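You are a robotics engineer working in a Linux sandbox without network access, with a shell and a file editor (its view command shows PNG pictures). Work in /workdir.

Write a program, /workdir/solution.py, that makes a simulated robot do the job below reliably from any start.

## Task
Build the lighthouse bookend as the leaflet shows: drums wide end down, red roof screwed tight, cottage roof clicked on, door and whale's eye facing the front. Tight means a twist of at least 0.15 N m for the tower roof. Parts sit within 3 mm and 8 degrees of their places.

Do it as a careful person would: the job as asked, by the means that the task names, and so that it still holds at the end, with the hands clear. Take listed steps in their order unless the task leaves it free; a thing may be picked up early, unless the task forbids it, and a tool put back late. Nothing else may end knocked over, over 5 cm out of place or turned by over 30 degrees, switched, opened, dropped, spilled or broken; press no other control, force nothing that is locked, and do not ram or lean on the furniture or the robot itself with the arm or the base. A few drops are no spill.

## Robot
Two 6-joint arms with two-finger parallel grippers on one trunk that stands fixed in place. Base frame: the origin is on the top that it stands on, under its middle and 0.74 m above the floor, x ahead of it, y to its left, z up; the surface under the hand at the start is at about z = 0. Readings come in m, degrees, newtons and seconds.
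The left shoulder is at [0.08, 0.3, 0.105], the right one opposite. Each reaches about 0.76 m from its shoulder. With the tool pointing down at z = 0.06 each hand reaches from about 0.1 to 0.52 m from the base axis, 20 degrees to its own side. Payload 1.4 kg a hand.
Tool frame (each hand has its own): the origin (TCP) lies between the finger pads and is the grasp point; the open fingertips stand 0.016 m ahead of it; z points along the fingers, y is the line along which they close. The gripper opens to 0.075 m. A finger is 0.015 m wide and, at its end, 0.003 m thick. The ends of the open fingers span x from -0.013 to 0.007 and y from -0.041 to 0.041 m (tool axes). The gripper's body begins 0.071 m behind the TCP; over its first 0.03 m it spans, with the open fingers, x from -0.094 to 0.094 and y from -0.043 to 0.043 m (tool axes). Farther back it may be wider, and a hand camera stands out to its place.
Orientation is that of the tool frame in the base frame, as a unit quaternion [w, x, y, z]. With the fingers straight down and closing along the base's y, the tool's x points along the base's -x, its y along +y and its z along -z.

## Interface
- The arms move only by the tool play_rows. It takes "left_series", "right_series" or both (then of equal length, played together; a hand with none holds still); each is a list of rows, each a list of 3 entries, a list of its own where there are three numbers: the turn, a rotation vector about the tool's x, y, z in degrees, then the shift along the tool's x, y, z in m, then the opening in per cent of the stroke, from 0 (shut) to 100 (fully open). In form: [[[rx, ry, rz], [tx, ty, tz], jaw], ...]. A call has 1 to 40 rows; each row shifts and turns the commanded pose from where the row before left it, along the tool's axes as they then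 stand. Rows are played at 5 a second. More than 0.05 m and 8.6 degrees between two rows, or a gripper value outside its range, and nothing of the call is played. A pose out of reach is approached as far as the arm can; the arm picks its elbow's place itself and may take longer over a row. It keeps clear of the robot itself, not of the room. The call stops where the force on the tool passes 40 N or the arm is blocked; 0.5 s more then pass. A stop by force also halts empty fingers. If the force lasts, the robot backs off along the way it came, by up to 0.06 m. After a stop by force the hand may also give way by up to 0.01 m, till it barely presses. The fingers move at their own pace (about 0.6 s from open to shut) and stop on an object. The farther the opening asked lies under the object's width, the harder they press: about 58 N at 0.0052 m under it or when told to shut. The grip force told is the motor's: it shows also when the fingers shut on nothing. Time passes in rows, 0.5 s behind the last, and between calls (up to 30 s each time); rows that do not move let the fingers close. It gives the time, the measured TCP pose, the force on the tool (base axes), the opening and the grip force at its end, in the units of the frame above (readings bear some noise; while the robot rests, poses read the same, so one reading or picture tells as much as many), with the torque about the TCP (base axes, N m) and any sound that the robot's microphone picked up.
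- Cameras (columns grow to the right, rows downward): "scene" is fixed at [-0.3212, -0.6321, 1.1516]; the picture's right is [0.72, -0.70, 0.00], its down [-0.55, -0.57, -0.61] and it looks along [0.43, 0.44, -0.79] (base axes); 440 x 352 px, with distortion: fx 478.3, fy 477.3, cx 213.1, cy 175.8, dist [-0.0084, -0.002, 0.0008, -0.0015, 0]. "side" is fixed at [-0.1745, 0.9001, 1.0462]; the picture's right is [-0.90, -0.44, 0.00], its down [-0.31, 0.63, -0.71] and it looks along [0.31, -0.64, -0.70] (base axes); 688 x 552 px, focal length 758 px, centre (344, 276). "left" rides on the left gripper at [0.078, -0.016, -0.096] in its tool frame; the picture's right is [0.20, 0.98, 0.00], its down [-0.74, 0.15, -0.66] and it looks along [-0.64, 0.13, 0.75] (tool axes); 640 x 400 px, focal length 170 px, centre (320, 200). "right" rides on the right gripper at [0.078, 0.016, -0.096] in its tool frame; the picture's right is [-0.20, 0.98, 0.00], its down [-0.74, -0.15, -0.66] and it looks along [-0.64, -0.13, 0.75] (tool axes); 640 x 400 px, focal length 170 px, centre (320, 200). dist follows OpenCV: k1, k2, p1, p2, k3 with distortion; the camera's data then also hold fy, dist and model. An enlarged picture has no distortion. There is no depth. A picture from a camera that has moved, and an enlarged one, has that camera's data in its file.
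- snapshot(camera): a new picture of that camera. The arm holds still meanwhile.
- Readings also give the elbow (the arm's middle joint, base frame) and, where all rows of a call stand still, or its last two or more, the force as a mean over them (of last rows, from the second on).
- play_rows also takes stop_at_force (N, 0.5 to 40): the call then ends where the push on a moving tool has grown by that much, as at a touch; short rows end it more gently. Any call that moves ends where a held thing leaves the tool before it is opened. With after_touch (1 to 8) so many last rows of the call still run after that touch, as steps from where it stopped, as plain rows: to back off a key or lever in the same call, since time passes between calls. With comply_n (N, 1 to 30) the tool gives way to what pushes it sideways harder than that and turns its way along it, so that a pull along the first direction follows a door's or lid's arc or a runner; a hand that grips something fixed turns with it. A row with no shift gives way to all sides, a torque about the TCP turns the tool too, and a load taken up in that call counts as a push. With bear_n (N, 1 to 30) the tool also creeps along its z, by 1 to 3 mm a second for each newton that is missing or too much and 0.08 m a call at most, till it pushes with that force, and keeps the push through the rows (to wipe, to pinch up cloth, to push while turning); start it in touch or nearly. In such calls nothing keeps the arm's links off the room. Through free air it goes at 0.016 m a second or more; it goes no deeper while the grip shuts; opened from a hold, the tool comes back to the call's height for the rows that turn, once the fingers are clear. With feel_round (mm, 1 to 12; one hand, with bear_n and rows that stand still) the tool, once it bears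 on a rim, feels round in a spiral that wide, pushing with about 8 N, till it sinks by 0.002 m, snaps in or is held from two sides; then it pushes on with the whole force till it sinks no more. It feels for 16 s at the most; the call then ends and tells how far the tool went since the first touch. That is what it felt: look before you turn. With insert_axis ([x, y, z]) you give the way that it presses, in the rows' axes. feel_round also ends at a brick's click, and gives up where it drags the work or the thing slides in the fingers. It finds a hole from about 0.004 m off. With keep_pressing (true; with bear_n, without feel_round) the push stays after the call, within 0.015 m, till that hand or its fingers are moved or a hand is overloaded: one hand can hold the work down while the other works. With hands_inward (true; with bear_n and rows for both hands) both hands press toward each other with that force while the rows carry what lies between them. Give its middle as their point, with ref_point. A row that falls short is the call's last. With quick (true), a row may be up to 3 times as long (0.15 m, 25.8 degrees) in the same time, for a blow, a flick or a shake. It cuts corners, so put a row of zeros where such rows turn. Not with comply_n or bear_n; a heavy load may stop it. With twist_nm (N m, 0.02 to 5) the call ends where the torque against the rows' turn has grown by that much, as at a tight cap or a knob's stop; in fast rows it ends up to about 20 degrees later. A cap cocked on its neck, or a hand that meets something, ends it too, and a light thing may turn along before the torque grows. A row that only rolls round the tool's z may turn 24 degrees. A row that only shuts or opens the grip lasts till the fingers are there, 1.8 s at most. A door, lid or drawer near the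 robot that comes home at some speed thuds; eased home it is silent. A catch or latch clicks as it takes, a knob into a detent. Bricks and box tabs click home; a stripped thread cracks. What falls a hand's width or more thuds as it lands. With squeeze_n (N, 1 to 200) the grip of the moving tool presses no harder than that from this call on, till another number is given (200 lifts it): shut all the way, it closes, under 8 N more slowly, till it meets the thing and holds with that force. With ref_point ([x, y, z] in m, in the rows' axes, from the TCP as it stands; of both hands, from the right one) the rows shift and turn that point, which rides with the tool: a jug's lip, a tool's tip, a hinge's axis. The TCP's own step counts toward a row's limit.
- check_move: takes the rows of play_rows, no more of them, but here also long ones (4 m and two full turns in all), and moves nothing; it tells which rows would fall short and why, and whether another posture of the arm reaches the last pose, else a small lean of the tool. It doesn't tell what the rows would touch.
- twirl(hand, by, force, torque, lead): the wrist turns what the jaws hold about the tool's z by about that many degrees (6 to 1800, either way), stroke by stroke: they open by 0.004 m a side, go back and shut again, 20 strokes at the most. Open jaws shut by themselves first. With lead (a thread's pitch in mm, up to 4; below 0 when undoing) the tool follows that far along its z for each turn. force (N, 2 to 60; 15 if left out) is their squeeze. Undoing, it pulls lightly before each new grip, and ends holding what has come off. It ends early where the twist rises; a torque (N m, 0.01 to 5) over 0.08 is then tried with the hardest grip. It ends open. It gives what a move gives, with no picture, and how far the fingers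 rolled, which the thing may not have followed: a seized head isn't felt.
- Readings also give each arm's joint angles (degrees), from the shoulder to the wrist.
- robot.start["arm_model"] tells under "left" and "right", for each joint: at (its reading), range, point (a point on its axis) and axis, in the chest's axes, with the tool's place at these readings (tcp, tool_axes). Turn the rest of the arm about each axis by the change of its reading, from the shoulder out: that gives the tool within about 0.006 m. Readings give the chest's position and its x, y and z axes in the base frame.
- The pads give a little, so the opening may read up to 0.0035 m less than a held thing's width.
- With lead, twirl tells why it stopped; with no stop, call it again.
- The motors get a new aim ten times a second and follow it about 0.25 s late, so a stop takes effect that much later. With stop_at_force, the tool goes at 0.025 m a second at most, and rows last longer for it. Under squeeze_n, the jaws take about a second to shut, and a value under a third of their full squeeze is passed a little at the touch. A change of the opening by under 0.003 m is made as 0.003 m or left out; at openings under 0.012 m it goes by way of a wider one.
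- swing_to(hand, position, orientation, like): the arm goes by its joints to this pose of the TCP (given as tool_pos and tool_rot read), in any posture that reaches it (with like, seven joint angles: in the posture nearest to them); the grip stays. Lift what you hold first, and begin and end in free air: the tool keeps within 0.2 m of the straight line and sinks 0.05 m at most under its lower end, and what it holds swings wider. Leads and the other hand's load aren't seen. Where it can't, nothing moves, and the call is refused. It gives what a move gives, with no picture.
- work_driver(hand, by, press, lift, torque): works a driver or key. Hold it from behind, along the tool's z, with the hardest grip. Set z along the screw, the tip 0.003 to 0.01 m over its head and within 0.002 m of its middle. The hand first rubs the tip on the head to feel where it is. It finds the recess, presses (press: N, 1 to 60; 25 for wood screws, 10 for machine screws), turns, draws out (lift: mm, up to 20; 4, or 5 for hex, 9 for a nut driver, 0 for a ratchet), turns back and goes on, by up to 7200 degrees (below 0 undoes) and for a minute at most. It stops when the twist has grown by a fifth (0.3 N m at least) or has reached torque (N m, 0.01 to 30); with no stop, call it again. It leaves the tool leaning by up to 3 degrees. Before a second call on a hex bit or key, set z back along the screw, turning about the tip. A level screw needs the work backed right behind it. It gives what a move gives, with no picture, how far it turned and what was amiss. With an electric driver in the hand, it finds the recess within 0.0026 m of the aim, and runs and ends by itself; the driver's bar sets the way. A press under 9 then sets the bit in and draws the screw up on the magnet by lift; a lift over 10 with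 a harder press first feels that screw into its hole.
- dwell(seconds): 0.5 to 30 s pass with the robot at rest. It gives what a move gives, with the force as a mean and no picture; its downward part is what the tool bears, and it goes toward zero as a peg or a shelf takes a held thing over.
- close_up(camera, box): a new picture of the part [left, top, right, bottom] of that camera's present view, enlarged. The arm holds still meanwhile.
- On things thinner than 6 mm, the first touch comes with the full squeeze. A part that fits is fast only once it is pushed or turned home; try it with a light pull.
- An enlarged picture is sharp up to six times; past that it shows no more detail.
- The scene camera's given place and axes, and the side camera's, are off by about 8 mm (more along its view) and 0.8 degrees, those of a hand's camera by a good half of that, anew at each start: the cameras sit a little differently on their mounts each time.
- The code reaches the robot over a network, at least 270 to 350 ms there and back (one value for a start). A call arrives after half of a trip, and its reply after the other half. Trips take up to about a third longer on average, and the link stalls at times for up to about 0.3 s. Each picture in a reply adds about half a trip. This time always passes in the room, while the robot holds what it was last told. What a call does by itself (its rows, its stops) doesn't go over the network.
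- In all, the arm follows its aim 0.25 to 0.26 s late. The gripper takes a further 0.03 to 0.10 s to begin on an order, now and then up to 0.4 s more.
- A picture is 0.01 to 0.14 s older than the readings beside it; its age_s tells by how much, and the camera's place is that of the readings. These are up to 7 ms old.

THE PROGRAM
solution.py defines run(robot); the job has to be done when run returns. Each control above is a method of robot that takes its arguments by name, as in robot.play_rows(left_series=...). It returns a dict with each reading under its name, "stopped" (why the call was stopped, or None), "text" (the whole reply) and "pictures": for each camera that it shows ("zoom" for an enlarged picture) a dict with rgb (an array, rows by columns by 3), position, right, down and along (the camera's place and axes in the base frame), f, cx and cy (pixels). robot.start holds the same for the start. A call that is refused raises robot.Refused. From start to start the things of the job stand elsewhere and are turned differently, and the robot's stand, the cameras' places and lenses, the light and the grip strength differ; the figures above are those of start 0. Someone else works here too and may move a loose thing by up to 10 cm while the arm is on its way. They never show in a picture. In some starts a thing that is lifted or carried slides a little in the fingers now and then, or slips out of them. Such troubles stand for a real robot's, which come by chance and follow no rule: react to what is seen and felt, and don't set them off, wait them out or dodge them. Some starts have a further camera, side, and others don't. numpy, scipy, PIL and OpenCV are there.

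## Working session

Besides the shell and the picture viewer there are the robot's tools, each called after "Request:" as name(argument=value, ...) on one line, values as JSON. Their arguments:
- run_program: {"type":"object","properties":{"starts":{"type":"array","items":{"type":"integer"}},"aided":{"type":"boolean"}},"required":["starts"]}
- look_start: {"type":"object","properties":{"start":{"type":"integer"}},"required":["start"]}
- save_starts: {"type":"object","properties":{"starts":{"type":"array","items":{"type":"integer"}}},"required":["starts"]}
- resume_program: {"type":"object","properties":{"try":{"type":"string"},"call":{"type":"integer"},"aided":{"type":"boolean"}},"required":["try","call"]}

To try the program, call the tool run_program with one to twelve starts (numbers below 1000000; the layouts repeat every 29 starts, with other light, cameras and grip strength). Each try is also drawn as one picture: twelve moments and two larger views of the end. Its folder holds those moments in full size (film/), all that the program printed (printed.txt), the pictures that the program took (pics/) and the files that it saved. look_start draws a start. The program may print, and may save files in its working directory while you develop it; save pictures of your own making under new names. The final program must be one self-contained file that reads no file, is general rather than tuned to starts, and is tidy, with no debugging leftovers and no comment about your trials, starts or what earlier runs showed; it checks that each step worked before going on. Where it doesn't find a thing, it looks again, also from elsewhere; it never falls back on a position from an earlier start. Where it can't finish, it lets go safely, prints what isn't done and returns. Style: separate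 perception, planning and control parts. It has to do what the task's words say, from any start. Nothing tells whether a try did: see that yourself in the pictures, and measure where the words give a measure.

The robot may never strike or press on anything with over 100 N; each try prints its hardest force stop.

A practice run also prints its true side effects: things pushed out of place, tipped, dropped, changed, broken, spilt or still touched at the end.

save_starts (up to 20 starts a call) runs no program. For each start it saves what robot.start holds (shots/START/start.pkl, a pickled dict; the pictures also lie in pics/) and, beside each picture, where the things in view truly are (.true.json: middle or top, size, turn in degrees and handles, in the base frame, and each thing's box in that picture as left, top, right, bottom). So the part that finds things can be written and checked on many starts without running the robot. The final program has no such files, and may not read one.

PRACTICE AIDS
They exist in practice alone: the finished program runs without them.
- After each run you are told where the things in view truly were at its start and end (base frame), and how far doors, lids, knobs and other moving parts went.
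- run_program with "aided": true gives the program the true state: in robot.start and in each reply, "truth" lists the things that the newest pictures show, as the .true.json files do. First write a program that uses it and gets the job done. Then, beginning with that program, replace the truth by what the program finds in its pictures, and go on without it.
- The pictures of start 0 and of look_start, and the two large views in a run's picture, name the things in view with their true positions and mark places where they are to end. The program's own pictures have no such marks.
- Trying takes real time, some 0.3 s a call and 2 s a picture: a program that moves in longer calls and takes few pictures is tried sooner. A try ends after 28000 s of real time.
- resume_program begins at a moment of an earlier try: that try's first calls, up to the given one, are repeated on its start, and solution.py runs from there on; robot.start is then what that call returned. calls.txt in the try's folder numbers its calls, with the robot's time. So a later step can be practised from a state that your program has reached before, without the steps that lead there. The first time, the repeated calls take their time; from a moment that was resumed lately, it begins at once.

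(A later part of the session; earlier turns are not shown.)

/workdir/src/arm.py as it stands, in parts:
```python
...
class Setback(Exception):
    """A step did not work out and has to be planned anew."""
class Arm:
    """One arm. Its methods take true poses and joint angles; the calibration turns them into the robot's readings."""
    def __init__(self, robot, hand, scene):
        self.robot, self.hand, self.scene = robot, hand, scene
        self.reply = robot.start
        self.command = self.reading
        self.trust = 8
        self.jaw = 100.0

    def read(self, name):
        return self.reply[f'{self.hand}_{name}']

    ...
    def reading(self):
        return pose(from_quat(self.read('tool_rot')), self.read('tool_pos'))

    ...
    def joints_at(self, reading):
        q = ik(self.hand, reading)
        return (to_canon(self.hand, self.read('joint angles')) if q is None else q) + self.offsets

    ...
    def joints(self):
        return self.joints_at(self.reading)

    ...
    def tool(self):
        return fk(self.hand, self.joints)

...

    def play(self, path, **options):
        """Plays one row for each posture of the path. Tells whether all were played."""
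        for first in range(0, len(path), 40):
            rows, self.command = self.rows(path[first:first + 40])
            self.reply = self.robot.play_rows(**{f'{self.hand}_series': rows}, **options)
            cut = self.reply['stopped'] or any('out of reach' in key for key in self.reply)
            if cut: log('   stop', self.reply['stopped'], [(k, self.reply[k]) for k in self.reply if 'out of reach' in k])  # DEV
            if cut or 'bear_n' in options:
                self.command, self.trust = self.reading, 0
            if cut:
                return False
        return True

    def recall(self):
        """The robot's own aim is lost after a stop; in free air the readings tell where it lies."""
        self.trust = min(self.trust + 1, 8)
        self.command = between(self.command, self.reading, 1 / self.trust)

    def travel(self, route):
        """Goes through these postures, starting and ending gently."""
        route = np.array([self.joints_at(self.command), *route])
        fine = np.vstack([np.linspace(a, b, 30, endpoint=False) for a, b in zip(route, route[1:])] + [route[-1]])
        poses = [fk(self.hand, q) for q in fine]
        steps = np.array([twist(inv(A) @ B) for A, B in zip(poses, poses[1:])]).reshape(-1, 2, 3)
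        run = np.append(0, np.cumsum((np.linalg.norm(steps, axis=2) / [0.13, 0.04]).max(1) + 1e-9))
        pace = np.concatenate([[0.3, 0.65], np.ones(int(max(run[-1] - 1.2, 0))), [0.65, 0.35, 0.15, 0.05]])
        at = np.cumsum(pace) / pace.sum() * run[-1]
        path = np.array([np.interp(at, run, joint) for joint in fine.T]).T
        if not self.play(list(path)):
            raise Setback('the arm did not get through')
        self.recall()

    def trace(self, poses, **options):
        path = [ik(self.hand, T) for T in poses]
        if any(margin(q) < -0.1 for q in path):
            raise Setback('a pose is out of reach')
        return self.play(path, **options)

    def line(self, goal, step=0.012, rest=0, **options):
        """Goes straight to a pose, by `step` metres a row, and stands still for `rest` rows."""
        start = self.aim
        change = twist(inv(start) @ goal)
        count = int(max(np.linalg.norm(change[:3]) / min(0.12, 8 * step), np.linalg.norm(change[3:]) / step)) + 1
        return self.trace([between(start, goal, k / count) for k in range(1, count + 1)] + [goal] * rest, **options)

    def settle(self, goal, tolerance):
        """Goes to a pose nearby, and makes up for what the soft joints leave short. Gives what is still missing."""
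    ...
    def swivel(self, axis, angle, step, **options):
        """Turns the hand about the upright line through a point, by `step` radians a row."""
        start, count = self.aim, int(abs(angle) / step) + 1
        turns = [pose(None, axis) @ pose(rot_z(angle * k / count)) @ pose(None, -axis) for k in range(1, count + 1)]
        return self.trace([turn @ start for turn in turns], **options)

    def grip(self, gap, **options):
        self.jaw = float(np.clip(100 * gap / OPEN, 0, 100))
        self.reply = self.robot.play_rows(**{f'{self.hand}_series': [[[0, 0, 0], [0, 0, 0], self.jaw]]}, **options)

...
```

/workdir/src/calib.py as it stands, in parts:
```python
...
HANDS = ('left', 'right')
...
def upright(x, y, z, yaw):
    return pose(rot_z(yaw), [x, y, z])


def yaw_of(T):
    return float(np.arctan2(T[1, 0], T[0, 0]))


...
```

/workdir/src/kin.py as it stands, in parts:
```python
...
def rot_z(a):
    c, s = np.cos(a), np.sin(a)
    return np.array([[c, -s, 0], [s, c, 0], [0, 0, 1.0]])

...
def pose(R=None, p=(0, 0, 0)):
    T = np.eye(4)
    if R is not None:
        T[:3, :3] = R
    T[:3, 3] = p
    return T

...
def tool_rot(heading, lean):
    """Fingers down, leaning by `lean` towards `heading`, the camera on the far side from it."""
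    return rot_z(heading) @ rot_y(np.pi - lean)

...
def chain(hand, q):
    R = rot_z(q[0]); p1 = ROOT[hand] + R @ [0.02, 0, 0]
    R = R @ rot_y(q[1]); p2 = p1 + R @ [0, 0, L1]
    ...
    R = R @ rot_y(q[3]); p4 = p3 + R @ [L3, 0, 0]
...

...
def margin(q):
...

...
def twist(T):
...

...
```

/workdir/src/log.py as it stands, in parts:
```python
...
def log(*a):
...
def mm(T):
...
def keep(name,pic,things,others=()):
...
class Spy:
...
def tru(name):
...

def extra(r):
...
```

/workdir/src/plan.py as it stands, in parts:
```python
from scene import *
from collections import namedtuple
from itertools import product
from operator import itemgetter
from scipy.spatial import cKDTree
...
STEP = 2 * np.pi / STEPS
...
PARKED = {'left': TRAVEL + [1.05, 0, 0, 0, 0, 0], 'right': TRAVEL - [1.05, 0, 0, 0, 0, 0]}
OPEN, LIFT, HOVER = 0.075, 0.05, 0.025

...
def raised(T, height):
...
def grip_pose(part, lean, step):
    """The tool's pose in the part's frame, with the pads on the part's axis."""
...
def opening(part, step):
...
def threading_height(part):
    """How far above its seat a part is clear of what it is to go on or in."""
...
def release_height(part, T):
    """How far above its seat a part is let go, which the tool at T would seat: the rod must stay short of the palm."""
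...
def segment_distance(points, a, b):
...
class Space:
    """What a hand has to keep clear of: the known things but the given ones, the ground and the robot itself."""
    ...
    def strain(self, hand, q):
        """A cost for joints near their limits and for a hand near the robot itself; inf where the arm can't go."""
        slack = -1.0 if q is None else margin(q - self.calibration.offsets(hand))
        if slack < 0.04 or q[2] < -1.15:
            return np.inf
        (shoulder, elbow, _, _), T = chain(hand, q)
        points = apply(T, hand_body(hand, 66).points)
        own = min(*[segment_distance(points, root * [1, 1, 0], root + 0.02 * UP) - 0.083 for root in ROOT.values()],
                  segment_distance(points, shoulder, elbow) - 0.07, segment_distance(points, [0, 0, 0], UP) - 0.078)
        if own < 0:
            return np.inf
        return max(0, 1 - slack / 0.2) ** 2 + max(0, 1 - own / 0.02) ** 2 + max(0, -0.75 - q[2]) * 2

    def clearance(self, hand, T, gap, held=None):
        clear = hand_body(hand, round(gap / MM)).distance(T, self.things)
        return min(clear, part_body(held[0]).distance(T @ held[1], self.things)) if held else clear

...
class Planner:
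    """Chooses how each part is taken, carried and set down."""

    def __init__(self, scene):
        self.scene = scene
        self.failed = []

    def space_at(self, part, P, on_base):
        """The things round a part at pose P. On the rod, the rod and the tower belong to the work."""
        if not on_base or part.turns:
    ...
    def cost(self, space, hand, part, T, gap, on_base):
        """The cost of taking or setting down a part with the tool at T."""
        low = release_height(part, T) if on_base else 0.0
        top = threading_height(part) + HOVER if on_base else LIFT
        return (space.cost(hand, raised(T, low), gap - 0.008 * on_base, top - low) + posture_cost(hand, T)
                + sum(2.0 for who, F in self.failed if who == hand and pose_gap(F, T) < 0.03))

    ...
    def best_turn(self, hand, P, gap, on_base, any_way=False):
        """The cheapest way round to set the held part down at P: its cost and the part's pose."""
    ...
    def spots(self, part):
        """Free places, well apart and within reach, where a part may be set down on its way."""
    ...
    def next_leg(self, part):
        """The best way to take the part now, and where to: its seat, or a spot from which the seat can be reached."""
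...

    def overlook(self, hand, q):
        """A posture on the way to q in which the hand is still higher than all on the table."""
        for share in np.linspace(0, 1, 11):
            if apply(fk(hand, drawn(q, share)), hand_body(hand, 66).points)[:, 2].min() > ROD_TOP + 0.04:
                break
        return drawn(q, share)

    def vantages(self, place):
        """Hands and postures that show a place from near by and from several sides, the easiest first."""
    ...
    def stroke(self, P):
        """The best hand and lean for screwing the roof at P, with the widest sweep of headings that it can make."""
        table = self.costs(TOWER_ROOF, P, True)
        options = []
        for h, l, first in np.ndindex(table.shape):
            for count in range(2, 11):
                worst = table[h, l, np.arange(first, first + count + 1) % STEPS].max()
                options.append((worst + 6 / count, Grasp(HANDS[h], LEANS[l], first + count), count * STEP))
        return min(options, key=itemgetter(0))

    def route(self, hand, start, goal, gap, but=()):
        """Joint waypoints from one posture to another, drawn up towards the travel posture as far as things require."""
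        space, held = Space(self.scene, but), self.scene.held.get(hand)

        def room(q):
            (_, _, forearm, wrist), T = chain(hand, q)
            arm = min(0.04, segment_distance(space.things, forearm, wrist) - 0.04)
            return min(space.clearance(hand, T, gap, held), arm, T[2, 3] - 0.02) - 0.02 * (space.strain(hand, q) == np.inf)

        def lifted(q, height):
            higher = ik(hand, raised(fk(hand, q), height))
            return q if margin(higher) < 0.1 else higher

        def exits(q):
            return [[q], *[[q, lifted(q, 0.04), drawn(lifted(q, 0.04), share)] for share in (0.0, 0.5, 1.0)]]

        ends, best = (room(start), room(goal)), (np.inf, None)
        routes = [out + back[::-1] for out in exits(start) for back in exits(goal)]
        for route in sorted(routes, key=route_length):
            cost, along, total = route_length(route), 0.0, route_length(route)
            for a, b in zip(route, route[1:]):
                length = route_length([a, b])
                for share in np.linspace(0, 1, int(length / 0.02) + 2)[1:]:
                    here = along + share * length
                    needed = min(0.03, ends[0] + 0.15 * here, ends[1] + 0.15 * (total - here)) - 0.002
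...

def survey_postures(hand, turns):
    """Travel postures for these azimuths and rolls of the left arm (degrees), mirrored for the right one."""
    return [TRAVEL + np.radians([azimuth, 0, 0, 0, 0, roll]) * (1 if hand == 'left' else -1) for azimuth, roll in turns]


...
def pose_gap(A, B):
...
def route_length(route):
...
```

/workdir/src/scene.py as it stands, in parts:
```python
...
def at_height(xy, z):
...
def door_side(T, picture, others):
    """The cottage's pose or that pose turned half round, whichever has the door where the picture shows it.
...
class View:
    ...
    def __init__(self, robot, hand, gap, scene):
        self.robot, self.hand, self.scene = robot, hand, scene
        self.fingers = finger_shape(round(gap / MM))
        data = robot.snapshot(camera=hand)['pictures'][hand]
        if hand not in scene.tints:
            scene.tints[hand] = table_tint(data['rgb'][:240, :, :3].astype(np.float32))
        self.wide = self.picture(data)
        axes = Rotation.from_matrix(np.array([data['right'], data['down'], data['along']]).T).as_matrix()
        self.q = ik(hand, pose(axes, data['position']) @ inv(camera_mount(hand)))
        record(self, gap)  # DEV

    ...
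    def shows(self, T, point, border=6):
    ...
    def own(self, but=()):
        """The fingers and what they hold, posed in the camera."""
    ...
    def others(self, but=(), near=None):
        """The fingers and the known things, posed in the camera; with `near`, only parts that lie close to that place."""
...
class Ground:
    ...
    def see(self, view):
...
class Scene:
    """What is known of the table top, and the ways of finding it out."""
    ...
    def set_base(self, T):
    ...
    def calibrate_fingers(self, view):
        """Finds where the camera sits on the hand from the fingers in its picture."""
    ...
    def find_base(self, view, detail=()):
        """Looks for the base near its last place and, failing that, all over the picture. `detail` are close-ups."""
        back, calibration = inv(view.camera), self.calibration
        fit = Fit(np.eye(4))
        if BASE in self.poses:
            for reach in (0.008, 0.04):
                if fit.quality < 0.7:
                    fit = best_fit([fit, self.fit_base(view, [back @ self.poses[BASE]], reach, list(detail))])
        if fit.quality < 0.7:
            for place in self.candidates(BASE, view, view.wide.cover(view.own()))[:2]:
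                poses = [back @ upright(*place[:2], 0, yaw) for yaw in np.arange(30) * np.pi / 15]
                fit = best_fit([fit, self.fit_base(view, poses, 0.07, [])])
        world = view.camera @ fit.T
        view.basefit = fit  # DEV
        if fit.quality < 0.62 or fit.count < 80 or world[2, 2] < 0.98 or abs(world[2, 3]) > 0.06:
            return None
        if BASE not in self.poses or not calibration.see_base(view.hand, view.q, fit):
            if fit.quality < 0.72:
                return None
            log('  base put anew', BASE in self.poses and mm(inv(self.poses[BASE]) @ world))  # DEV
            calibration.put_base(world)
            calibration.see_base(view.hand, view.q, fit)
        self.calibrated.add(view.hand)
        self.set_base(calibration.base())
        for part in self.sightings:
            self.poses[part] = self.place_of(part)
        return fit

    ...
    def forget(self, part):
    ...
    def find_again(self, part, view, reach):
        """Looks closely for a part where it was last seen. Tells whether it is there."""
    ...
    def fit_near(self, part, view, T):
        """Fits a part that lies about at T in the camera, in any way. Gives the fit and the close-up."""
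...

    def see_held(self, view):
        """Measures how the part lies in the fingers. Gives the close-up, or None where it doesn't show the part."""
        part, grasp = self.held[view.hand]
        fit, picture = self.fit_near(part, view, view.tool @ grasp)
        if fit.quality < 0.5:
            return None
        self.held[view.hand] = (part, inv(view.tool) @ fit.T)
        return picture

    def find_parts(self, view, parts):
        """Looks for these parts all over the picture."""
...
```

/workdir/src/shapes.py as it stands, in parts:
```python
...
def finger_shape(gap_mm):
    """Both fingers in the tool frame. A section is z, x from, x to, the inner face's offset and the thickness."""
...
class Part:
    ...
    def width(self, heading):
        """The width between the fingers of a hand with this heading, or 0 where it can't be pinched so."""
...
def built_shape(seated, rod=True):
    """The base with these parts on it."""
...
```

```bash
cd /workdir
python - <<'E'
s=open('src/arm.py').read()
s=s.replace("""        self.jaw = 100.0

    def read""","""        self.jaw = 100.0
        self.clicks = 0

    def read""")
s=s.replace("""    def play(self, path, **options):
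        \"\"\"Plays one row for each posture of the path. Tells whether all were played.\"\"\"
        for first in range(0, len(path), 40):
            rows, self.command = self.rows(path[first:first + 40])
            self.reply = self.robot.play_rows(**{f'{self.hand}_series': rows}, **options)
""","""    def send(self, rows, **options):
        self.reply = self.robot.play_rows(**{f'{self.hand}_series': rows}, **options)
        self.clicks += any(sound in str(self.reply.get('heard')) for sound in ('snap', 'click'))

    def play(self, path, **options):
        \"\"\"Plays one row for each posture of the path. Tells whether all were played.\"\"\"
        for first in range(0, len(path), 40):
            rows, self.command = self.rows(path[first:first + 40])
            self.send(rows, **options)
""")
s=s.replace("""            if cut: log('   stop', self.reply['stopped'],""","""            if cut and 'stop_at_force' not in options: log('   stop', self.reply['stopped'],""")
a=s.index("    def travel(self, route):"); b=s.index("    def trace(")
s=s[:a]+'''    def paced(self, route):
        """One posture for each row on the way through these postures, starting and ending gently."""
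        route = np.array([self.joints_at(self.command), *route])
        fine = np.vstack([np.linspace(a, b, 30, endpoint=False) for a, b in zip(route, route[1:])] + [route[-1]])
        poses = [fk(self.hand, q) for q in fine]
        steps = np.array([twist(inv(A) @ B) for A, B in zip(poses, poses[1:])]).reshape(-1, 2, 3)
        run = np.append(0, np.cumsum((np.linalg.norm(steps, axis=2) / [0.13, 0.04]).max(1) + 1e-9))
        pace = np.concatenate([[0.3, 0.65], np.ones(int(max(run[-1] - 1.2, 0))), [0.65, 0.35, 0.15, 0.05]])
        at = np.cumsum(pace) / pace.sum() * run[-1]
        return list(np.array([np.interp(at, run, joint) for joint in fine.T]).T)

    def can_travel(self, route):
        """Asks the robot whether it would go through these postures."""
        path = self.paced(route)
        rows, _ = self.rows(path[::-(len(path) // 40 + 1)][::-1])
        try:
            text = self.robot.check_move(**{f'{self.hand}_series': rows})['text']
        except self.robot.Refused:
            return False
        if 'fall short' in text: log('   check', text[:150])  # DEV
        return 'fall short' not in text

    def travel(self, route):
        if not self.play(self.paced(route)):
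            raise Setback('the arm did not get through')
        self.recall()

'''+s[b:]
a=s.index("    def grip(self, gap")
s=s[:a]+'''    def rise(self, height):
        """Goes straight up by this much, or as far as the arm reaches."""
        while height > 0.005 and margin(ik(self.hand, raised(self.aim, height))) < 0.03:
            height -= 0.005
        if height > 0.005:
            self.line(raised(self.aim, height), 0.008)
            self.recall()

    def grip(self, gap, **options):
        self.jaw = float(np.clip(100 * gap / OPEN, 0, 100))
        self.send([[[0, 0, 0], [0, 0, 0], self.jaw]], **options)

    def press(self, force):
        """Bears straight down with this force, and then takes the push off."""
        down = (-self.tool[2, :3]).tolist()
        self.play([self.joints_at(self.command)] * int(4 + force / 3), bear_n=force, insert_axis=down)
        log('   pressed', force, np.array(self.read('ft_force')))  # DEV
        self.relax()

    def relax(self):
        """Takes the push off a hand that bears on something: a stop by force draws the arm's aim back to the hand."""
        for _ in range(3):
            if not self.line(raised(self.aim, -0.006), 0.001, stop_at_force=0.5):
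                break
        self.command, self.trust = self.reading, 0
        for _ in range(12):
            if self.read('ft_force')[2] < 8 or self.reading[2, 3] > self.command[2, 3] + 0.002:
                break
            held_at = self.command
            log('   still pushing', np.array(self.read('ft_force')))  # DEV
            self.line(raised(self.aim, 0.005), 0.003)
            self.command = held_at
        self.command = self.reading
'''
open('src/arm.py','w').write(s)

s=open('src/plan.py').read()
s=s.replace("from collections import namedtuple\n","from collections import namedtuple\nfrom heapq import heappop, heappush\n")
a=s.index("        own = min(*[segment_distance(points, root"); b=s.index("    def clearance(")
s=s[:a]+'''        own = min(*[segment_distance(points, root * [1, 1, 0], root + 0.02 * UP) - 0.068 for root in ROOT.values()],
                  segment_distance(points, shoulder, elbow) - 0.055, segment_distance(points, [0, 0, 0], UP) - 0.078,
                  segment_distance(points, *RESTING[hand]) - 0.07)
        if own < 0:
            return np.inf
        return max(0, 1 - slack / 0.2) ** 2 + 2.5 * max(0, 1 - own / 0.035) ** 2 + max(0, -0.75 - q[2]) * 2

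'''+s[b:]
s=s.replace("OPEN, LIFT, HOVER =","RESTING = {hand: chain(other, PARKED[other])[0][:2] for hand, other in (HANDS, HANDS[::-1])}\nOPEN, LIFT, HOVER =")
s=s.replace("+ sum(2.0 for who, F in self.failed if who == hand and pose_gap(F, T) < 0.03))","+ sum(3 * np.exp(-(pose_gap(F, T) / 0.018) ** 2) for who, F in self.failed if who == hand))")
s=s.replace("for count in range(2, 11):","for count in range(4, 11):")
s=s.replace('''    def route(self, hand, start, goal, gap, but=()):
        """Joint waypoints from one posture to another, drawn up towards the travel posture as far as things require."""
        space, held = Space(self.scene, but), self.scene.held.get(hand)
''','''    def routes(self, hand, start, goal, gap):
        """Ways from one posture to another, more or less drawn up towards the travel posture; the best first."""
        space, held = Space(self.scene), self.scene.held.get(hand)
''')
a=s.index("        ends, best = (room(start)"); b=s.index("def survey_postures")
s=s[:a]+'''        def crowding(route):
            cost, along, total = 0.0, 0.0, route_length(route)
            for a, b in zip(route, route[1:]):
                length = route_length([a, b])
                for share in np.linspace(0, 1, int(length / 0.02) + 2)[1:]:
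                    here = along + share * length
                    needed = min(0.03, ends[0] + 0.15 * here, ends[1] + 0.15 * (total - here)) - 0.002
                    cost += 300 * max(0.0, needed - room(a + share * (b - a)))
                along += length
            return cost

        ends, routes = (room(start), room(goal)), [out + back[::-1] for out in exits(start) for back in exits(goal)]
        queue = sorted((route_length(route), k, False) for k, route in enumerate(routes))
        while queue:
            cost, k, weighed = heappop(queue)
            if weighed:
                yield routes[k][1:]
            else:
                heappush(queue, (cost + crowding(routes[k]), k, True))


'''+s[b:]
s=s.replace("""    def overlook(self, hand, q):""",'''    def resting_place(self, hand, gap):
        """Where to set down a held part that cannot be put on its seat with this grip, or None."""
        part, _ = self.scene.held[hand]
        options = [self.best_turn(hand, pose(None, spot), gap, False, any_way=True) for spot in self.spots(part)]
        cost, goal = min(options, key=itemgetter(0), default=(np.inf, None))
        return goal if cost < np.inf else None

    def overlook(self, hand, q):''')
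open('src/plan.py','w').write(s)

s=open('src/scene.py').read()
s=s.replace("""    def see_held(self, view):""",'''    def off_seat(self, part, view):
        """How far a part that should be on its seat is off it, or None where this view doesn't show it there."""
        base = self.find_base(view)
        seat = (base.T if base else inv(view.camera) @ self.poses[BASE]) @ part.seat
        if not view.shows(seat, part.middle):
            return None
        fit, picture = self.fit_near(part, view, seat)
        turned = door_side(fit.T, picture, view.others(but=[part])) if part is COTTAGE else None
        log('  SEAT', part.name, base and base.quality, fit.quality, mm(inv(seat) @ fit.T), tru(part.name))  # DEV
        return inv(seat) @ (fit.T if turned is None else turned) if base and fit.quality > 0.55 else None

    def see_held(self, view):''')
open('src/scene.py','w').write(s)
E
cat > src/job.py <<'E'
from arm import *
from itertools import islice

SURVEY = [(-50, 0), (-35, -90), (0, 0), (35, 90), (55, 0)]
SQUEEZE, FULL_SQUEEZE = 30, 200
TWIST = 0.28


class Job:
    """Takes the steps of the leaflet one by one, and checks each."""

    def __init__(self, robot):
        self.robot = robot
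        self.scene = Scene()
        self.planner = Planner(self.scene)
        self.arms = {hand: Arm(robot, hand, self.scene) for hand in HANDS}
        self.mounted = set()
        self.lost_at = {}
        self.attempt = None
        self.tight = False

    # Getting about

    def move(self, arm, goal):
        for route in islice(self.planner.routes(arm.hand, arm.joints, goal, arm.gap), 8):
            if arm.can_travel(route):
                return arm.travel(route)
        raise Setback('the arm finds no way')

    def park(self, arm):
        if np.abs(arm.joints - PARKED[arm.hand]).max() > 0.2:
            self.move(arm, PARKED[arm.hand])

    def go(self, arm, goal):
        """Takes the hand to a posture by a clear route; the other arm makes room first."""
        for other in self.arms.values():
            if other is not arm:
                self.park(other)
        self.move(arm, goal)

    def approach(self, arm, T):
        """Goes to a pose. Near the base it first looks from above whether the base is still where it was."""
        goal, before = ik(arm.hand, T), self.scene.poses[BASE]
        if goal is None:
            raise Setback('a pose is out of reach')
        if np.linalg.norm(T[:2, 3] - before[:2, 3]) < 0.3 and T[2, 3] < ROD_TOP:
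            self.go(arm, self.planner.overlook(arm.hand, goal))
            view = arm.view()
            if view.shows(inv(view.camera) @ before, DECK * UP):
                self.scene.find_base(view)
            if pose_gap(before, self.scene.poses[BASE]) > 0.015:
                return False
        self.go(arm, goal)
        return True

    # Looking

    def look_round(self, arm):
        """Looks for the base and all loose parts from where the hand is. Gives the base's fit, if it was seen."""
        scene, view = self.scene, arm.view()
        if arm.hand not in self.mounted and scene.calibrate_fingers(view):
            self.mounted.add(arm.hand)
        fit = scene.find_base(view)
        log('survey', arm.hand, arm.hand in self.mounted, fit and fit.quality, np.degrees(arm.offsets))  # DEV
        if arm.hand in scene.calibrated:
            held = [part for part, _ in scene.held.values()]
            scene.find_parts(view, [part for part in PARTS if part not in scene.seated + held])
            scene.ground.see(view)
        return fit

    def survey(self):
        """Raises both hands and looks all over the table with each."""
        for arm in self.arms.values():
            heading = arm.joints[0]
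            arm.line(pose(tool_rot(heading, 0.5), arm.tool[:3, 3] + rot_z(heading) @ [-0.03, 0, 0.12]), 0.02)
            arm.travel([PARKED[arm.hand]])
        for arm in self.arms.values():
            postures = survey_postures(arm.hand, SURVEY)
            spare = survey_postures(arm.hand, [(-75, 45), (-75, -45), (-25, 45), (-25, -45), (15, -45)])
            while postures:
                arm.travel([postures[0]])
                self.look_round(arm)
                if arm.hand in self.scene.calibrated:
                    postures.pop(0)
                elif spare:
                    postures = postures[1:2] + [spare.pop(0)] + postures[2:] + postures[:1]
                else:
                    break
            arm.travel([PARKED[arm.hand]])
        log('found', np.array([self.scene.merit.get(p, 0) for p in PARTS]), len(self.scene.unsure))  # DEV
        if BASE not in self.scene.poses:
            raise Setback('the base is nowhere to be seen')

    def tour(self, postures):
        """Takes the empty hands to these postures in turn, and gives each arm as it has got there."""
        for hand, q in postures:
            arm = self.arms[hand]
            if hand not in self.scene.held:
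                arm.jaw = 100.0
            try:
                self.go(arm, q)
            except Setback:
                continue
            yield arm

    def hunt(self, part, place=None):
        """Looks for a part or the base from more and more places, until it is found."""
        scene = self.scene
        log('HUNT', part.name, place)  # DEV
        near = [] if place is None else self.planner.vantages(place)[:4]
        for arm in self.tour(near * (part is not BASE) + [(hand, q) for hand in HANDS for q in survey_postures(hand, SURVEY)]):
            base = self.look_round(arm)
            if base if part is BASE else part in scene.poses and part not in scene.unsure:
                return
        raise Setback(f'the {part.name} is nowhere to be seen')

    def measure(self, arm, part, turn):
        """Looks at the held part and the base in one picture. Gives the tool's pose that seats it, and how far off it is."""
        scene, view = self.scene, arm.view()
        picture = scene.see_held(view)
        if picture is None:
            raise Setback(f'the {part.name} is not seen in the fingers')
        fit = scene.find_base(view, [picture])
        keep('base', view.last, [(built_shape(tuple(scene.seated)), view.basefit.T)], view.own())  # DEV
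        if fit is None:
            log('  no base', view.basefit.quality)  # DEV
            raise Setback('the base is not in sight')
        seat, grasp = view.camera @ fit.T @ part.seat, scene.held[arm.hand][1]
        miss = inv(seat) @ view.camera @ view.tool @ grasp
        turn = pose(rot_z(turn if part.turns else yaw_of(miss)))
        log('  aim', fit.quality, mm(miss @ inv(turn)), 'entry %.0f' % (threading_height(part) * 1e3), tru('base'), tru(part.name))  # DEV
        return seat @ turn @ inv(grasp), miss @ inv(turn)

    # Taking and setting down

    def hold_on(self, arm, part):
        if arm.gap < 0.6 * min(width for width in part.widths if width):
            raise Setback(f'the {part.name} has slipped from the fingers')

    def come_over(self, part):
        """Brings a hand over the part and has a close look; plans anew where the part is not as it was. Gives the leg."""
        scene = self.scene
        for _ in range(6):
            if part not in scene.poses or part in scene.unsure:
                self.hunt(part, scene.poses[part][:3, 3] if part in scene.poses else self.lost_at.get(part))
            before, leg = scene.poses[part], self.planner.next_leg(part)
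            if leg is None:
                self.lost_at[part] = before[:3, 3]
                scene.forget(part)
                raise Setback(f'the {part.name} cannot be reached')
            arm, grip = self.arms[leg.grasp.hand], grip_pose(part, *leg.grasp[1:])
            log('PICK', part.name, leg.grasp.hand, round(np.degrees(leg.grasp.lean)), leg.grasp.step, leg.cost)  # DEV
            self.attempt = (arm.hand, before @ grip)
            arm.jaw = 100 * opening(part, leg.grasp.step) / OPEN
            if not self.approach(arm, raised(before @ grip, LIFT)):
                continue
            view = arm.view()
            if not scene.find_again(part, view, 0.035):
                self.lost_at[part] = before[:3, 3]
                scene.forget(part)
                scene.find_parts(view, [part])
                continue
            scene.ground.see(view)
            T, gap = scene.poses[part] @ grip, opening(part, leg.grasp.step)
            cost = self.planner.cost(self.planner.space_at(part, scene.poses[part], False), arm.hand, part, T, gap, False)
            if part not in scene.unsure and pose_gap(before, scene.poses[part]) < 0.04 and cost < leg.cost + 0.7:
                if arm.can_travel([ik(arm.hand, raised(T, height)) for height in (LIFT, LIFT / 2, 0.0)]):
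                    return leg
                self.planner.failed.append((arm.hand, T))
        raise Setback(f'no hand gets over the {part.name}')

    def take(self, part, grasp):
        """Grips the part under the hand and lifts it."""
        scene, arm, grip = self.scene, self.arms[grasp.hand], grip_pose(part, *grasp[1:])
        clear = part.height - part.tips + 0.006
        for _ in range(3):
            before = scene.poses[part]
            arm.line(raised(before @ grip, clear), rest=1)
            if not scene.find_again(part, arm.view(), 0.008):
                raise Setback(f'the {part.name} is no longer under the hand')
            if pose_gap(raised(scene.poses[part] @ grip, clear), arm.tool) < 0.006:
                break
        goal = scene.poses[part] @ grip
        arm.line(raised(goal, clear - 0.002))
        short = arm.settle(goal, 0.0013)
        log('  at part', short * 1e3, mm(inv(goal) @ arm.tool), np.array(arm.read('ft_force')))  # DEV
        if short > 0.006:
            raise Setback(f'the fingers do not get down beside the {part.name}')
        arm.grip(0, squeeze_n=SQUEEZE)
        log('  gripped', arm.gap * 1e3, arm.read('gripper_force'), mm(inv(goal) @ arm.tool))  # DEV
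        if abs(arm.gap + 0.001 - part.width(grasp.step * STEP)) > 0.004:
            raise Setback(f'the fingers did not close on the {part.name} as they should')
        scene.held[arm.hand] = (part, inv(arm.tool) @ scene.poses[part])
        scene.forget(part)
        arm.line(raised(goal, LIFT), 0.008)
        self.hold_on(arm, part)
        if scene.see_held(arm.view()) is None:
            raise Setback(f'the {part.name} is not seen in the fingers')

    def let_go(self, arm, rise):
        """Opens the fingers a little and draws the hand straight up."""
        arm.grip(arm.gap + 0.011)
        self.scene.held.pop(arm.hand, None)
        arm.rise(rise)

    def set_down(self, arm, part, goal):
        """Stands the held part on the table."""
        scene = self.scene
        self.attempt = (arm.hand, goal @ inv(scene.held[arm.hand][1]))
        if not self.approach(arm, raised(self.attempt[1], LIFT)):
            raise Setback('the base does not stay in its place')
        self.hold_on(arm, part)
        scene.see_held(arm.view())
        T = goal @ inv(scene.held[arm.hand][1])
        arm.line(raised(T, 0.015), 0.008)
        arm.line(raised(T, -0.004), 0.003, rest=1)
        arm.relax()
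        self.hold_on(arm, part)
        place = arm.tool @ scene.held[arm.hand][1]
        log('  set down', mm(inv(goal) @ place))  # DEV
        self.let_go(arm, LIFT)
        scene.poses[part] = upright(*place[:3, 3], yaw_of(place) if part.turns else 0.0)
        scene.find_again(part, arm.view(), 0.015)

    # Building

    def come_to_seat(self, arm, part):
        """Brings the held part over its seat. Gives how it is turned there, or None where this grip won't do."""
        scene, entry = self.scene, threading_height(part)
        for _ in range(4):
            before, seat = scene.poses[BASE], self.planner.seat(part)
            cost, goal = self.planner.best_turn(arm.hand, seat, arm.gap + 0.019, True)
            log('PUT', cost)  # DEV
            if cost > 6:
                return None
            self.attempt = (arm.hand, goal @ inv(scene.held[arm.hand][1]))
            if self.approach(arm, raised(self.attempt[1], entry + HOVER)):
                self.hold_on(arm, part)
                turn = yaw_of(inv(seat) @ goal)
                aim, _ = self.measure(arm, part, turn)
                if pose_gap(before, scene.poses[BASE]) < 0.02 and pose_gap(aim, self.attempt[1]) < 0.025:
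                    return turn, aim
        raise Setback('the base does not stay in its place')

    def insert(self, arm, part, turn, aim):
        """Lowers the held part onto its seat; where it bears on a rim, lifts it, mends the aim and tries again."""
        entry, offset, arm.clicks = threading_height(part), np.zeros(3), 0
        arm.line(raised(aim, entry + 0.008), 0.006, rest=1)
        for attempt in range(9):
            aim, miss = self.measure(arm, part, turn)
            aligned = np.linalg.norm(miss[:2, 3] - offset[:2]) < 0.0007 and pose_gap(pose(miss[:3, :3]), np.eye(4)) < 0.004
            if attempt and (miss[2, 3] < entry - 0.0025 or aligned):
                if (self.push_home if part.turns else self.slide_down)(arm, part, turn, aim, miss):
                    return
                offset = 0.0008 * rot_z(2.4 * attempt)[:, 0]
                aim, _ = self.measure(arm, part, turn)
            aim[:2, 3] += (arm.aim[:3, 3] - arm.tool[:3, 3] + self.scene.poses[BASE][:3, :3] @ offset)[:2]
            arm.line(raised(arm.aim, aim[2, 3] + entry + 0.007 - arm.aim[2, 3]), 0.006)
            arm.line(raised(aim, entry + 0.007), 0.004)
            arm.line(raised(aim, entry - 0.006), 0.003, rest=1)
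            self.hold_on(arm, part)
        raise Setback(f'the {part.name} does not go onto its seat')

    def push_home(self, arm, part, turn, aim, miss):
        """Presses the whale, the cottage or its roof home, harder each time. Tells whether it went."""
        arm.grip(0, squeeze_n=FULL_SQUEEZE)
        for force in (6, 22, 28, 30) if part is COTTAGE_ROOF else (8, 16, 24):
            if force > 10 and miss[2, 3] > threading_height(part) - 0.002:
                break
            if force > 10 or miss[2, 3] > 0.002:
                arm.press(force)
                aim, miss = self.measure(arm, part, turn)
            if miss[2, 3] < 0.0012 + 0.001 * bool(arm.clicks) and (arm.clicks or part is not COTTAGE_ROOF):
                return True
        return False

    def slide_down(self, arm, part, turn, aim, miss):
        """Takes a part of the tower down the rod as far as the hand can follow. Tells whether it is on the rod."""
        entry = threading_height(part)
        if miss[2, 3] > entry - 0.0025:
            arm.line(raised(arm.aim, -0.005), 0.003, rest=1)
            aim, miss = self.measure(arm, part, turn)
            if miss[2, 3] > entry - 0.0025:
                return False
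        if part in RINGS:
            arm.line(raised(aim, release_height(part, aim)), 0.005, rest=1)
        return True

    def sits(self, part, view):
        """Tells whether this view shows the part on its seat, the right way round."""
        off = self.scene.off_seat(part, view)
        if off is None:
            return False
        slack = 0.006 if part is TOWER_ROOF and not self.tight else 0.0022
        turned = part.turns and abs(yaw_of(off)) > 0.12
        return bool(np.linalg.norm(off[:2, 3]) < 0.0027 and -0.0025 < off[2, 3] < slack and off[2, 2] > 0.99 and not turned)

    def confirm(self, arm, part):
        """Checks, from several sides if need be, that a part that was let go sits on its seat."""
        sits = self.sits(part, arm.view())
        if part in RINGS:
            arm.rise(ROD_TOP + 0.025 - arm.aim[2, 3])
        place = self.planner.seat(part)[:3, 3]
        if not (sits or any(self.sits(part, other.view()) for other in self.tour(self.planner.vantages(place)[:4]))):
            self.lost_at[part] = place
            raise Setback(f'the {part.name} is not on its seat')
        self.scene.seated.append(part)
        self.scene.set_base(self.scene.poses[BASE])

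    def build_in(self, part):
        """One go at getting a part onto its seat, or onto a spot from which that can be done."""
        if not self.scene.held:
            leg = self.come_over(part)
            self.take(part, leg.grasp)
            if np.linalg.norm(leg.goal[:3, 3] - self.planner.seat(part)[:3, 3]) > 0.03:
                return self.set_down(self.arms[leg.grasp.hand], part, leg.goal)
        arm = self.arms[next(iter(self.scene.held))]
        plan = self.come_to_seat(arm, part)
        if plan is None:
            return self.put_by(arm)
        self.insert(arm, part, *plan)
        self.let_go(arm, 0.03)
        self.confirm(arm, part)

    def put_by(self, arm):
        """Sets down what the hand holds on a free spot."""
        part, _ = self.scene.held[arm.hand]
        goal = self.planner.resting_place(arm.hand, arm.gap + 0.011)
        if goal is None:
            raise Setback(f'there is no place to set the {part.name} down')
        self.set_down(arm, part, goal)

    def tighten(self):
        """Screws the roof down stroke by stroke, till it sits on the lantern and takes the twist twice running."""
        scene, part = self.scene, TOWER_ROOF
        cost, grasp, sweep = self.planner.stroke(self.planner.seat(part))
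        log('SCREW', cost, grasp, np.degrees(sweep))  # DEV
        if cost == np.inf:
            raise Setback('no hand can turn the tower roof')
        arm, grip, before = self.arms[grasp.hand], grip_pose(part, *grasp[1:]), scene.poses[BASE]
        self.attempt = (arm.hand, self.planner.seat(part) @ grip)
        arm.jaw = 100 * opening(part, 0) / OPEN
        self.go(arm, ik(arm.hand, raised(self.attempt[1], HOVER + 0.01)))
        stops = 0
        for stroke in range(int(5 * 2 * np.pi / sweep) + 4):
            view = arm.view()
            off = scene.off_seat(part, view)
            if off is None or pose_gap(before, scene.poses[BASE]) > 0.02:
                raise Setback('the tower roof is not where it was')
            if stops >= 2:
                break
            axis = (view.camera @ view.base @ part.seat @ off)[:3, 3]
            goal = upright(*axis, yaw_of(self.planner.seat(part))) @ grip
            if stroke == 0:
                arm.line(raised(goal, 0.03))
            arm.settle(goal, 0.0012)
            arm.grip(0, squeeze_n=FULL_SQUEEZE)
            if abs(arm.gap + 0.001 - part.width(0)) > 0.004:
                raise Setback('the fingers did not close on the tower roof as they should')
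            start = arm.aim
            arm.line(raised(start, -0.002))
            free = arm.swivel(axis, -sweep, 0.09, twist_nm=TWIST)
            stops = stops + 1 if not free and 'torque' in str(arm.reply['stopped']) else 0
            turned = (yaw_of(start @ inv(arm.aim)) + 1) % (2 * np.pi) - 1
            log('  stroke', free, np.degrees(turned), np.array(arm.read('torque')), extra(arm.reply))  # DEV
            arm.grip(0.046)
            arm.swivel(axis, turned, 0.13)
        arm.rise(0.04)
        self.tight = stops >= 2 and off[2, 3] < 0.001
        if not self.tight:
            raise Setback('the tower roof is not tight')

    def review(self):
        """Looks over the island once more; a part that is no longer on its seat has to be put on again."""
        doubtful = [WHALE, COTTAGE, COTTAGE_ROOF]
        for arm in self.tour(self.planner.vantages(self.planner.seat(COTTAGE_ROOF)[:3, 3])[:6]):
            view = arm.view()
            doubtful = [part for part in doubtful if not self.sits(part, view)]
            if not doubtful:
                return
        for part in doubtful:
            self.lost_at[part] = self.planner.seat(part)[:3, 3]
            self.scene.seated.remove(part)
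            self.scene.forget(part)
        raise Setback(f'the {doubtful[0].name} is no longer on its seat')

    # Setbacks and the whole

    def recover(self):
        """Takes the hands out of the work, and finds out what they still hold and where the base is."""
        scene = self.scene
        if self.attempt:
            self.planner.failed.append(self.attempt)
        self.attempt = None
        for arm in self.arms.values():
            part, _ = scene.held.get(arm.hand, (None, None))
            if part is None and arm.jaw == 0:
                arm.grip(arm.gap + 0.011)
            by_rod = np.linalg.norm(arm.tool[:2, 3] - self.planner.seat(TOWER_ROOF)[:2, 3]) < 0.05
            arm.rise((ROD_TOP + 0.035 if by_rod else 0.1) - arm.tool[2, 3])
            if part and (arm.gap < 0.004 or scene.see_held(arm.view()) is None):
                log('LOST', part.name, arm.gap, tru(part.name))  # DEV
                self.lost_at[part] = at_height(arm.tool[:2, 3], 0.0)
                del scene.held[arm.hand]
                arm.grip(OPEN)

    def remaining(self):
        return [part for part in PARTS if part not in self.scene.seated]

    def work(self):
        """Does the next open step again and again, till all is done or one step has failed too often."""
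        goes = {}
        while True:
            step = (self.remaining() + ['tighten'] * (not self.tight) + ['review'])[0]
            goes[step] = goes.get(step, 0) + 1
            try:
                if step == 'review':
                    return self.review()
                self.tighten() if step == 'tighten' else self.build_in(step)
            except Setback as why:
                log('SETBACK', why)  # DEV
                print('setback:', why)  # DEV
                if goes[step] >= 7:
                    raise
                self.recover()

    def finish(self):
        """Sets down what is still held and takes the hands clear."""
        if BASE in self.scene.poses:
            for arm in self.arms.values():
                for _ in range(3):
                    try:
                        if self.attempt:
                            self.recover()
                        if arm.hand in self.scene.held:
                            self.put_by(arm)
                        self.park(arm)
                        break
                    except Setback as why:
                        print(why)


def run(robot):
    robot = Spy(robot)  # DEV
    job = Job(robot)
    try:
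        job.survey()
        job.work()
        job.attempt = None
    except (Setback, robot.Refused) as why:
        print('Stopped:', why)
    job.finish()
    undone = [f'the {part.name} is not in place' for part in job.remaining()] + ['the tower roof is not tight'] * (not job.tight)
    print('Not done: ' + '; '.join(undone) if undone else 'The bookend is built.')
E
python - <<'E'
s=open('/workdir/src/scene.py').read()
s=s.replace("""        base = self.find_base(view)
        seat = (base.T if base else inv(view.camera) @ self.poses[BASE]) @ part.seat
        if not view.shows(seat, part.middle):
            return None
""","""        if view.base is None:
            self.find_base(view)
        if view.base is None or not view.shows(view.base @ part.seat, part.middle):
            log('  SEAT not shown', part.name, view.basefit.quality)  # DEV
            return None
        seat = view.base @ part.seat
""")
s=s.replace("log('  SEAT', part.name, base and base.quality,","log('  SEAT', part.name, view.basefit.quality,")
s=s.replace("if base and fit.quality > 0.55 else None","if fit.quality > 0.55 else None")
s=s.replace("        self.fingers = finger_shape(round(gap / MM))\n","        self.fingers, self.base = finger_shape(round(gap / MM)), None\n")
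s=s.replace("        self.calibrated.add(view.hand)\n","        self.calibrated.add(view.hand)\n        view.base = fit.T\n")
open('/workdir/src/scene.py','w').write(s)
E
cat > solution.py <<'E'
import sys; sys.path.insert(0,'/workdir/src')
from job import *
E
python -c "
import sys; sys.path.insert(0,'src')
import job" && (python t_plan.py 0 3 11 26 > tmp/a.txt & python t_plan.py 4 15 27 2 > tmp/b.txt; wait); cat tmp/a.txt tmp/b.txt
```

```text
0 6s R10(1.5) R10(1.1) R10(0.8) L-15(4.2)>R20(0.1) L35(0.2) L35(0.2) R25(0.1) L35(0.2) L35(0.2) L35(0.2) L35(0.2)
3 5s L15(1.5) L0(1.0) L5(0.8) L-25(2.8) L20(0.0) L20(0.0) L20(0.1) L20(0.0) L20(0.0) L20(0.0) L20(0.0)
11 9s R20(2.8)>L20(1.3) L5(0.8) R5(0.8) L-15(4.4)>L20(0.0) L20(0.0) L20(0.0) L20(0.0) L20(0.0) L20(0.1) L20(0.0) L20(0.0)
26 3s L10(1.5) L-5(0.9) L5(0.8) L20(1.9) L20(0.0) L20(0.0) L20(0.0) L20(0.0) L20(0.0) L20(0.0) L20(0.0)
4 5s R5(1.5) R0(0.9) R15(0.8) R-20(1.2) L25(0.1) L25(0.1) L25(0.1) L25(0.1) R35(0.2) L25(0.1) L25(0.1)
15 3s R-10(1.6) R20(1.1) R5(0.8) R40(0.3) L30(0.1) L30(0.1) R25(0.1) L30(0.1) L30(0.1) L30(0.1) L30(0.1)
27 13s R30(4.2)>L-20(2.8) L-25(2.0) L5(2.4) L20(0.1) L25(0.1) L25(0.1) L25(0.1) L25(0.1) L20(0.1) L25(0.1) L20(0.1)
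2 6s R5(1.4) R-10(2.0) R30(1.6) R20(0.1) L30(0.2) L30(0.2) R25(0.1) L30(0.2) R20(0.1) L30(0.2) L30(0.2)
```

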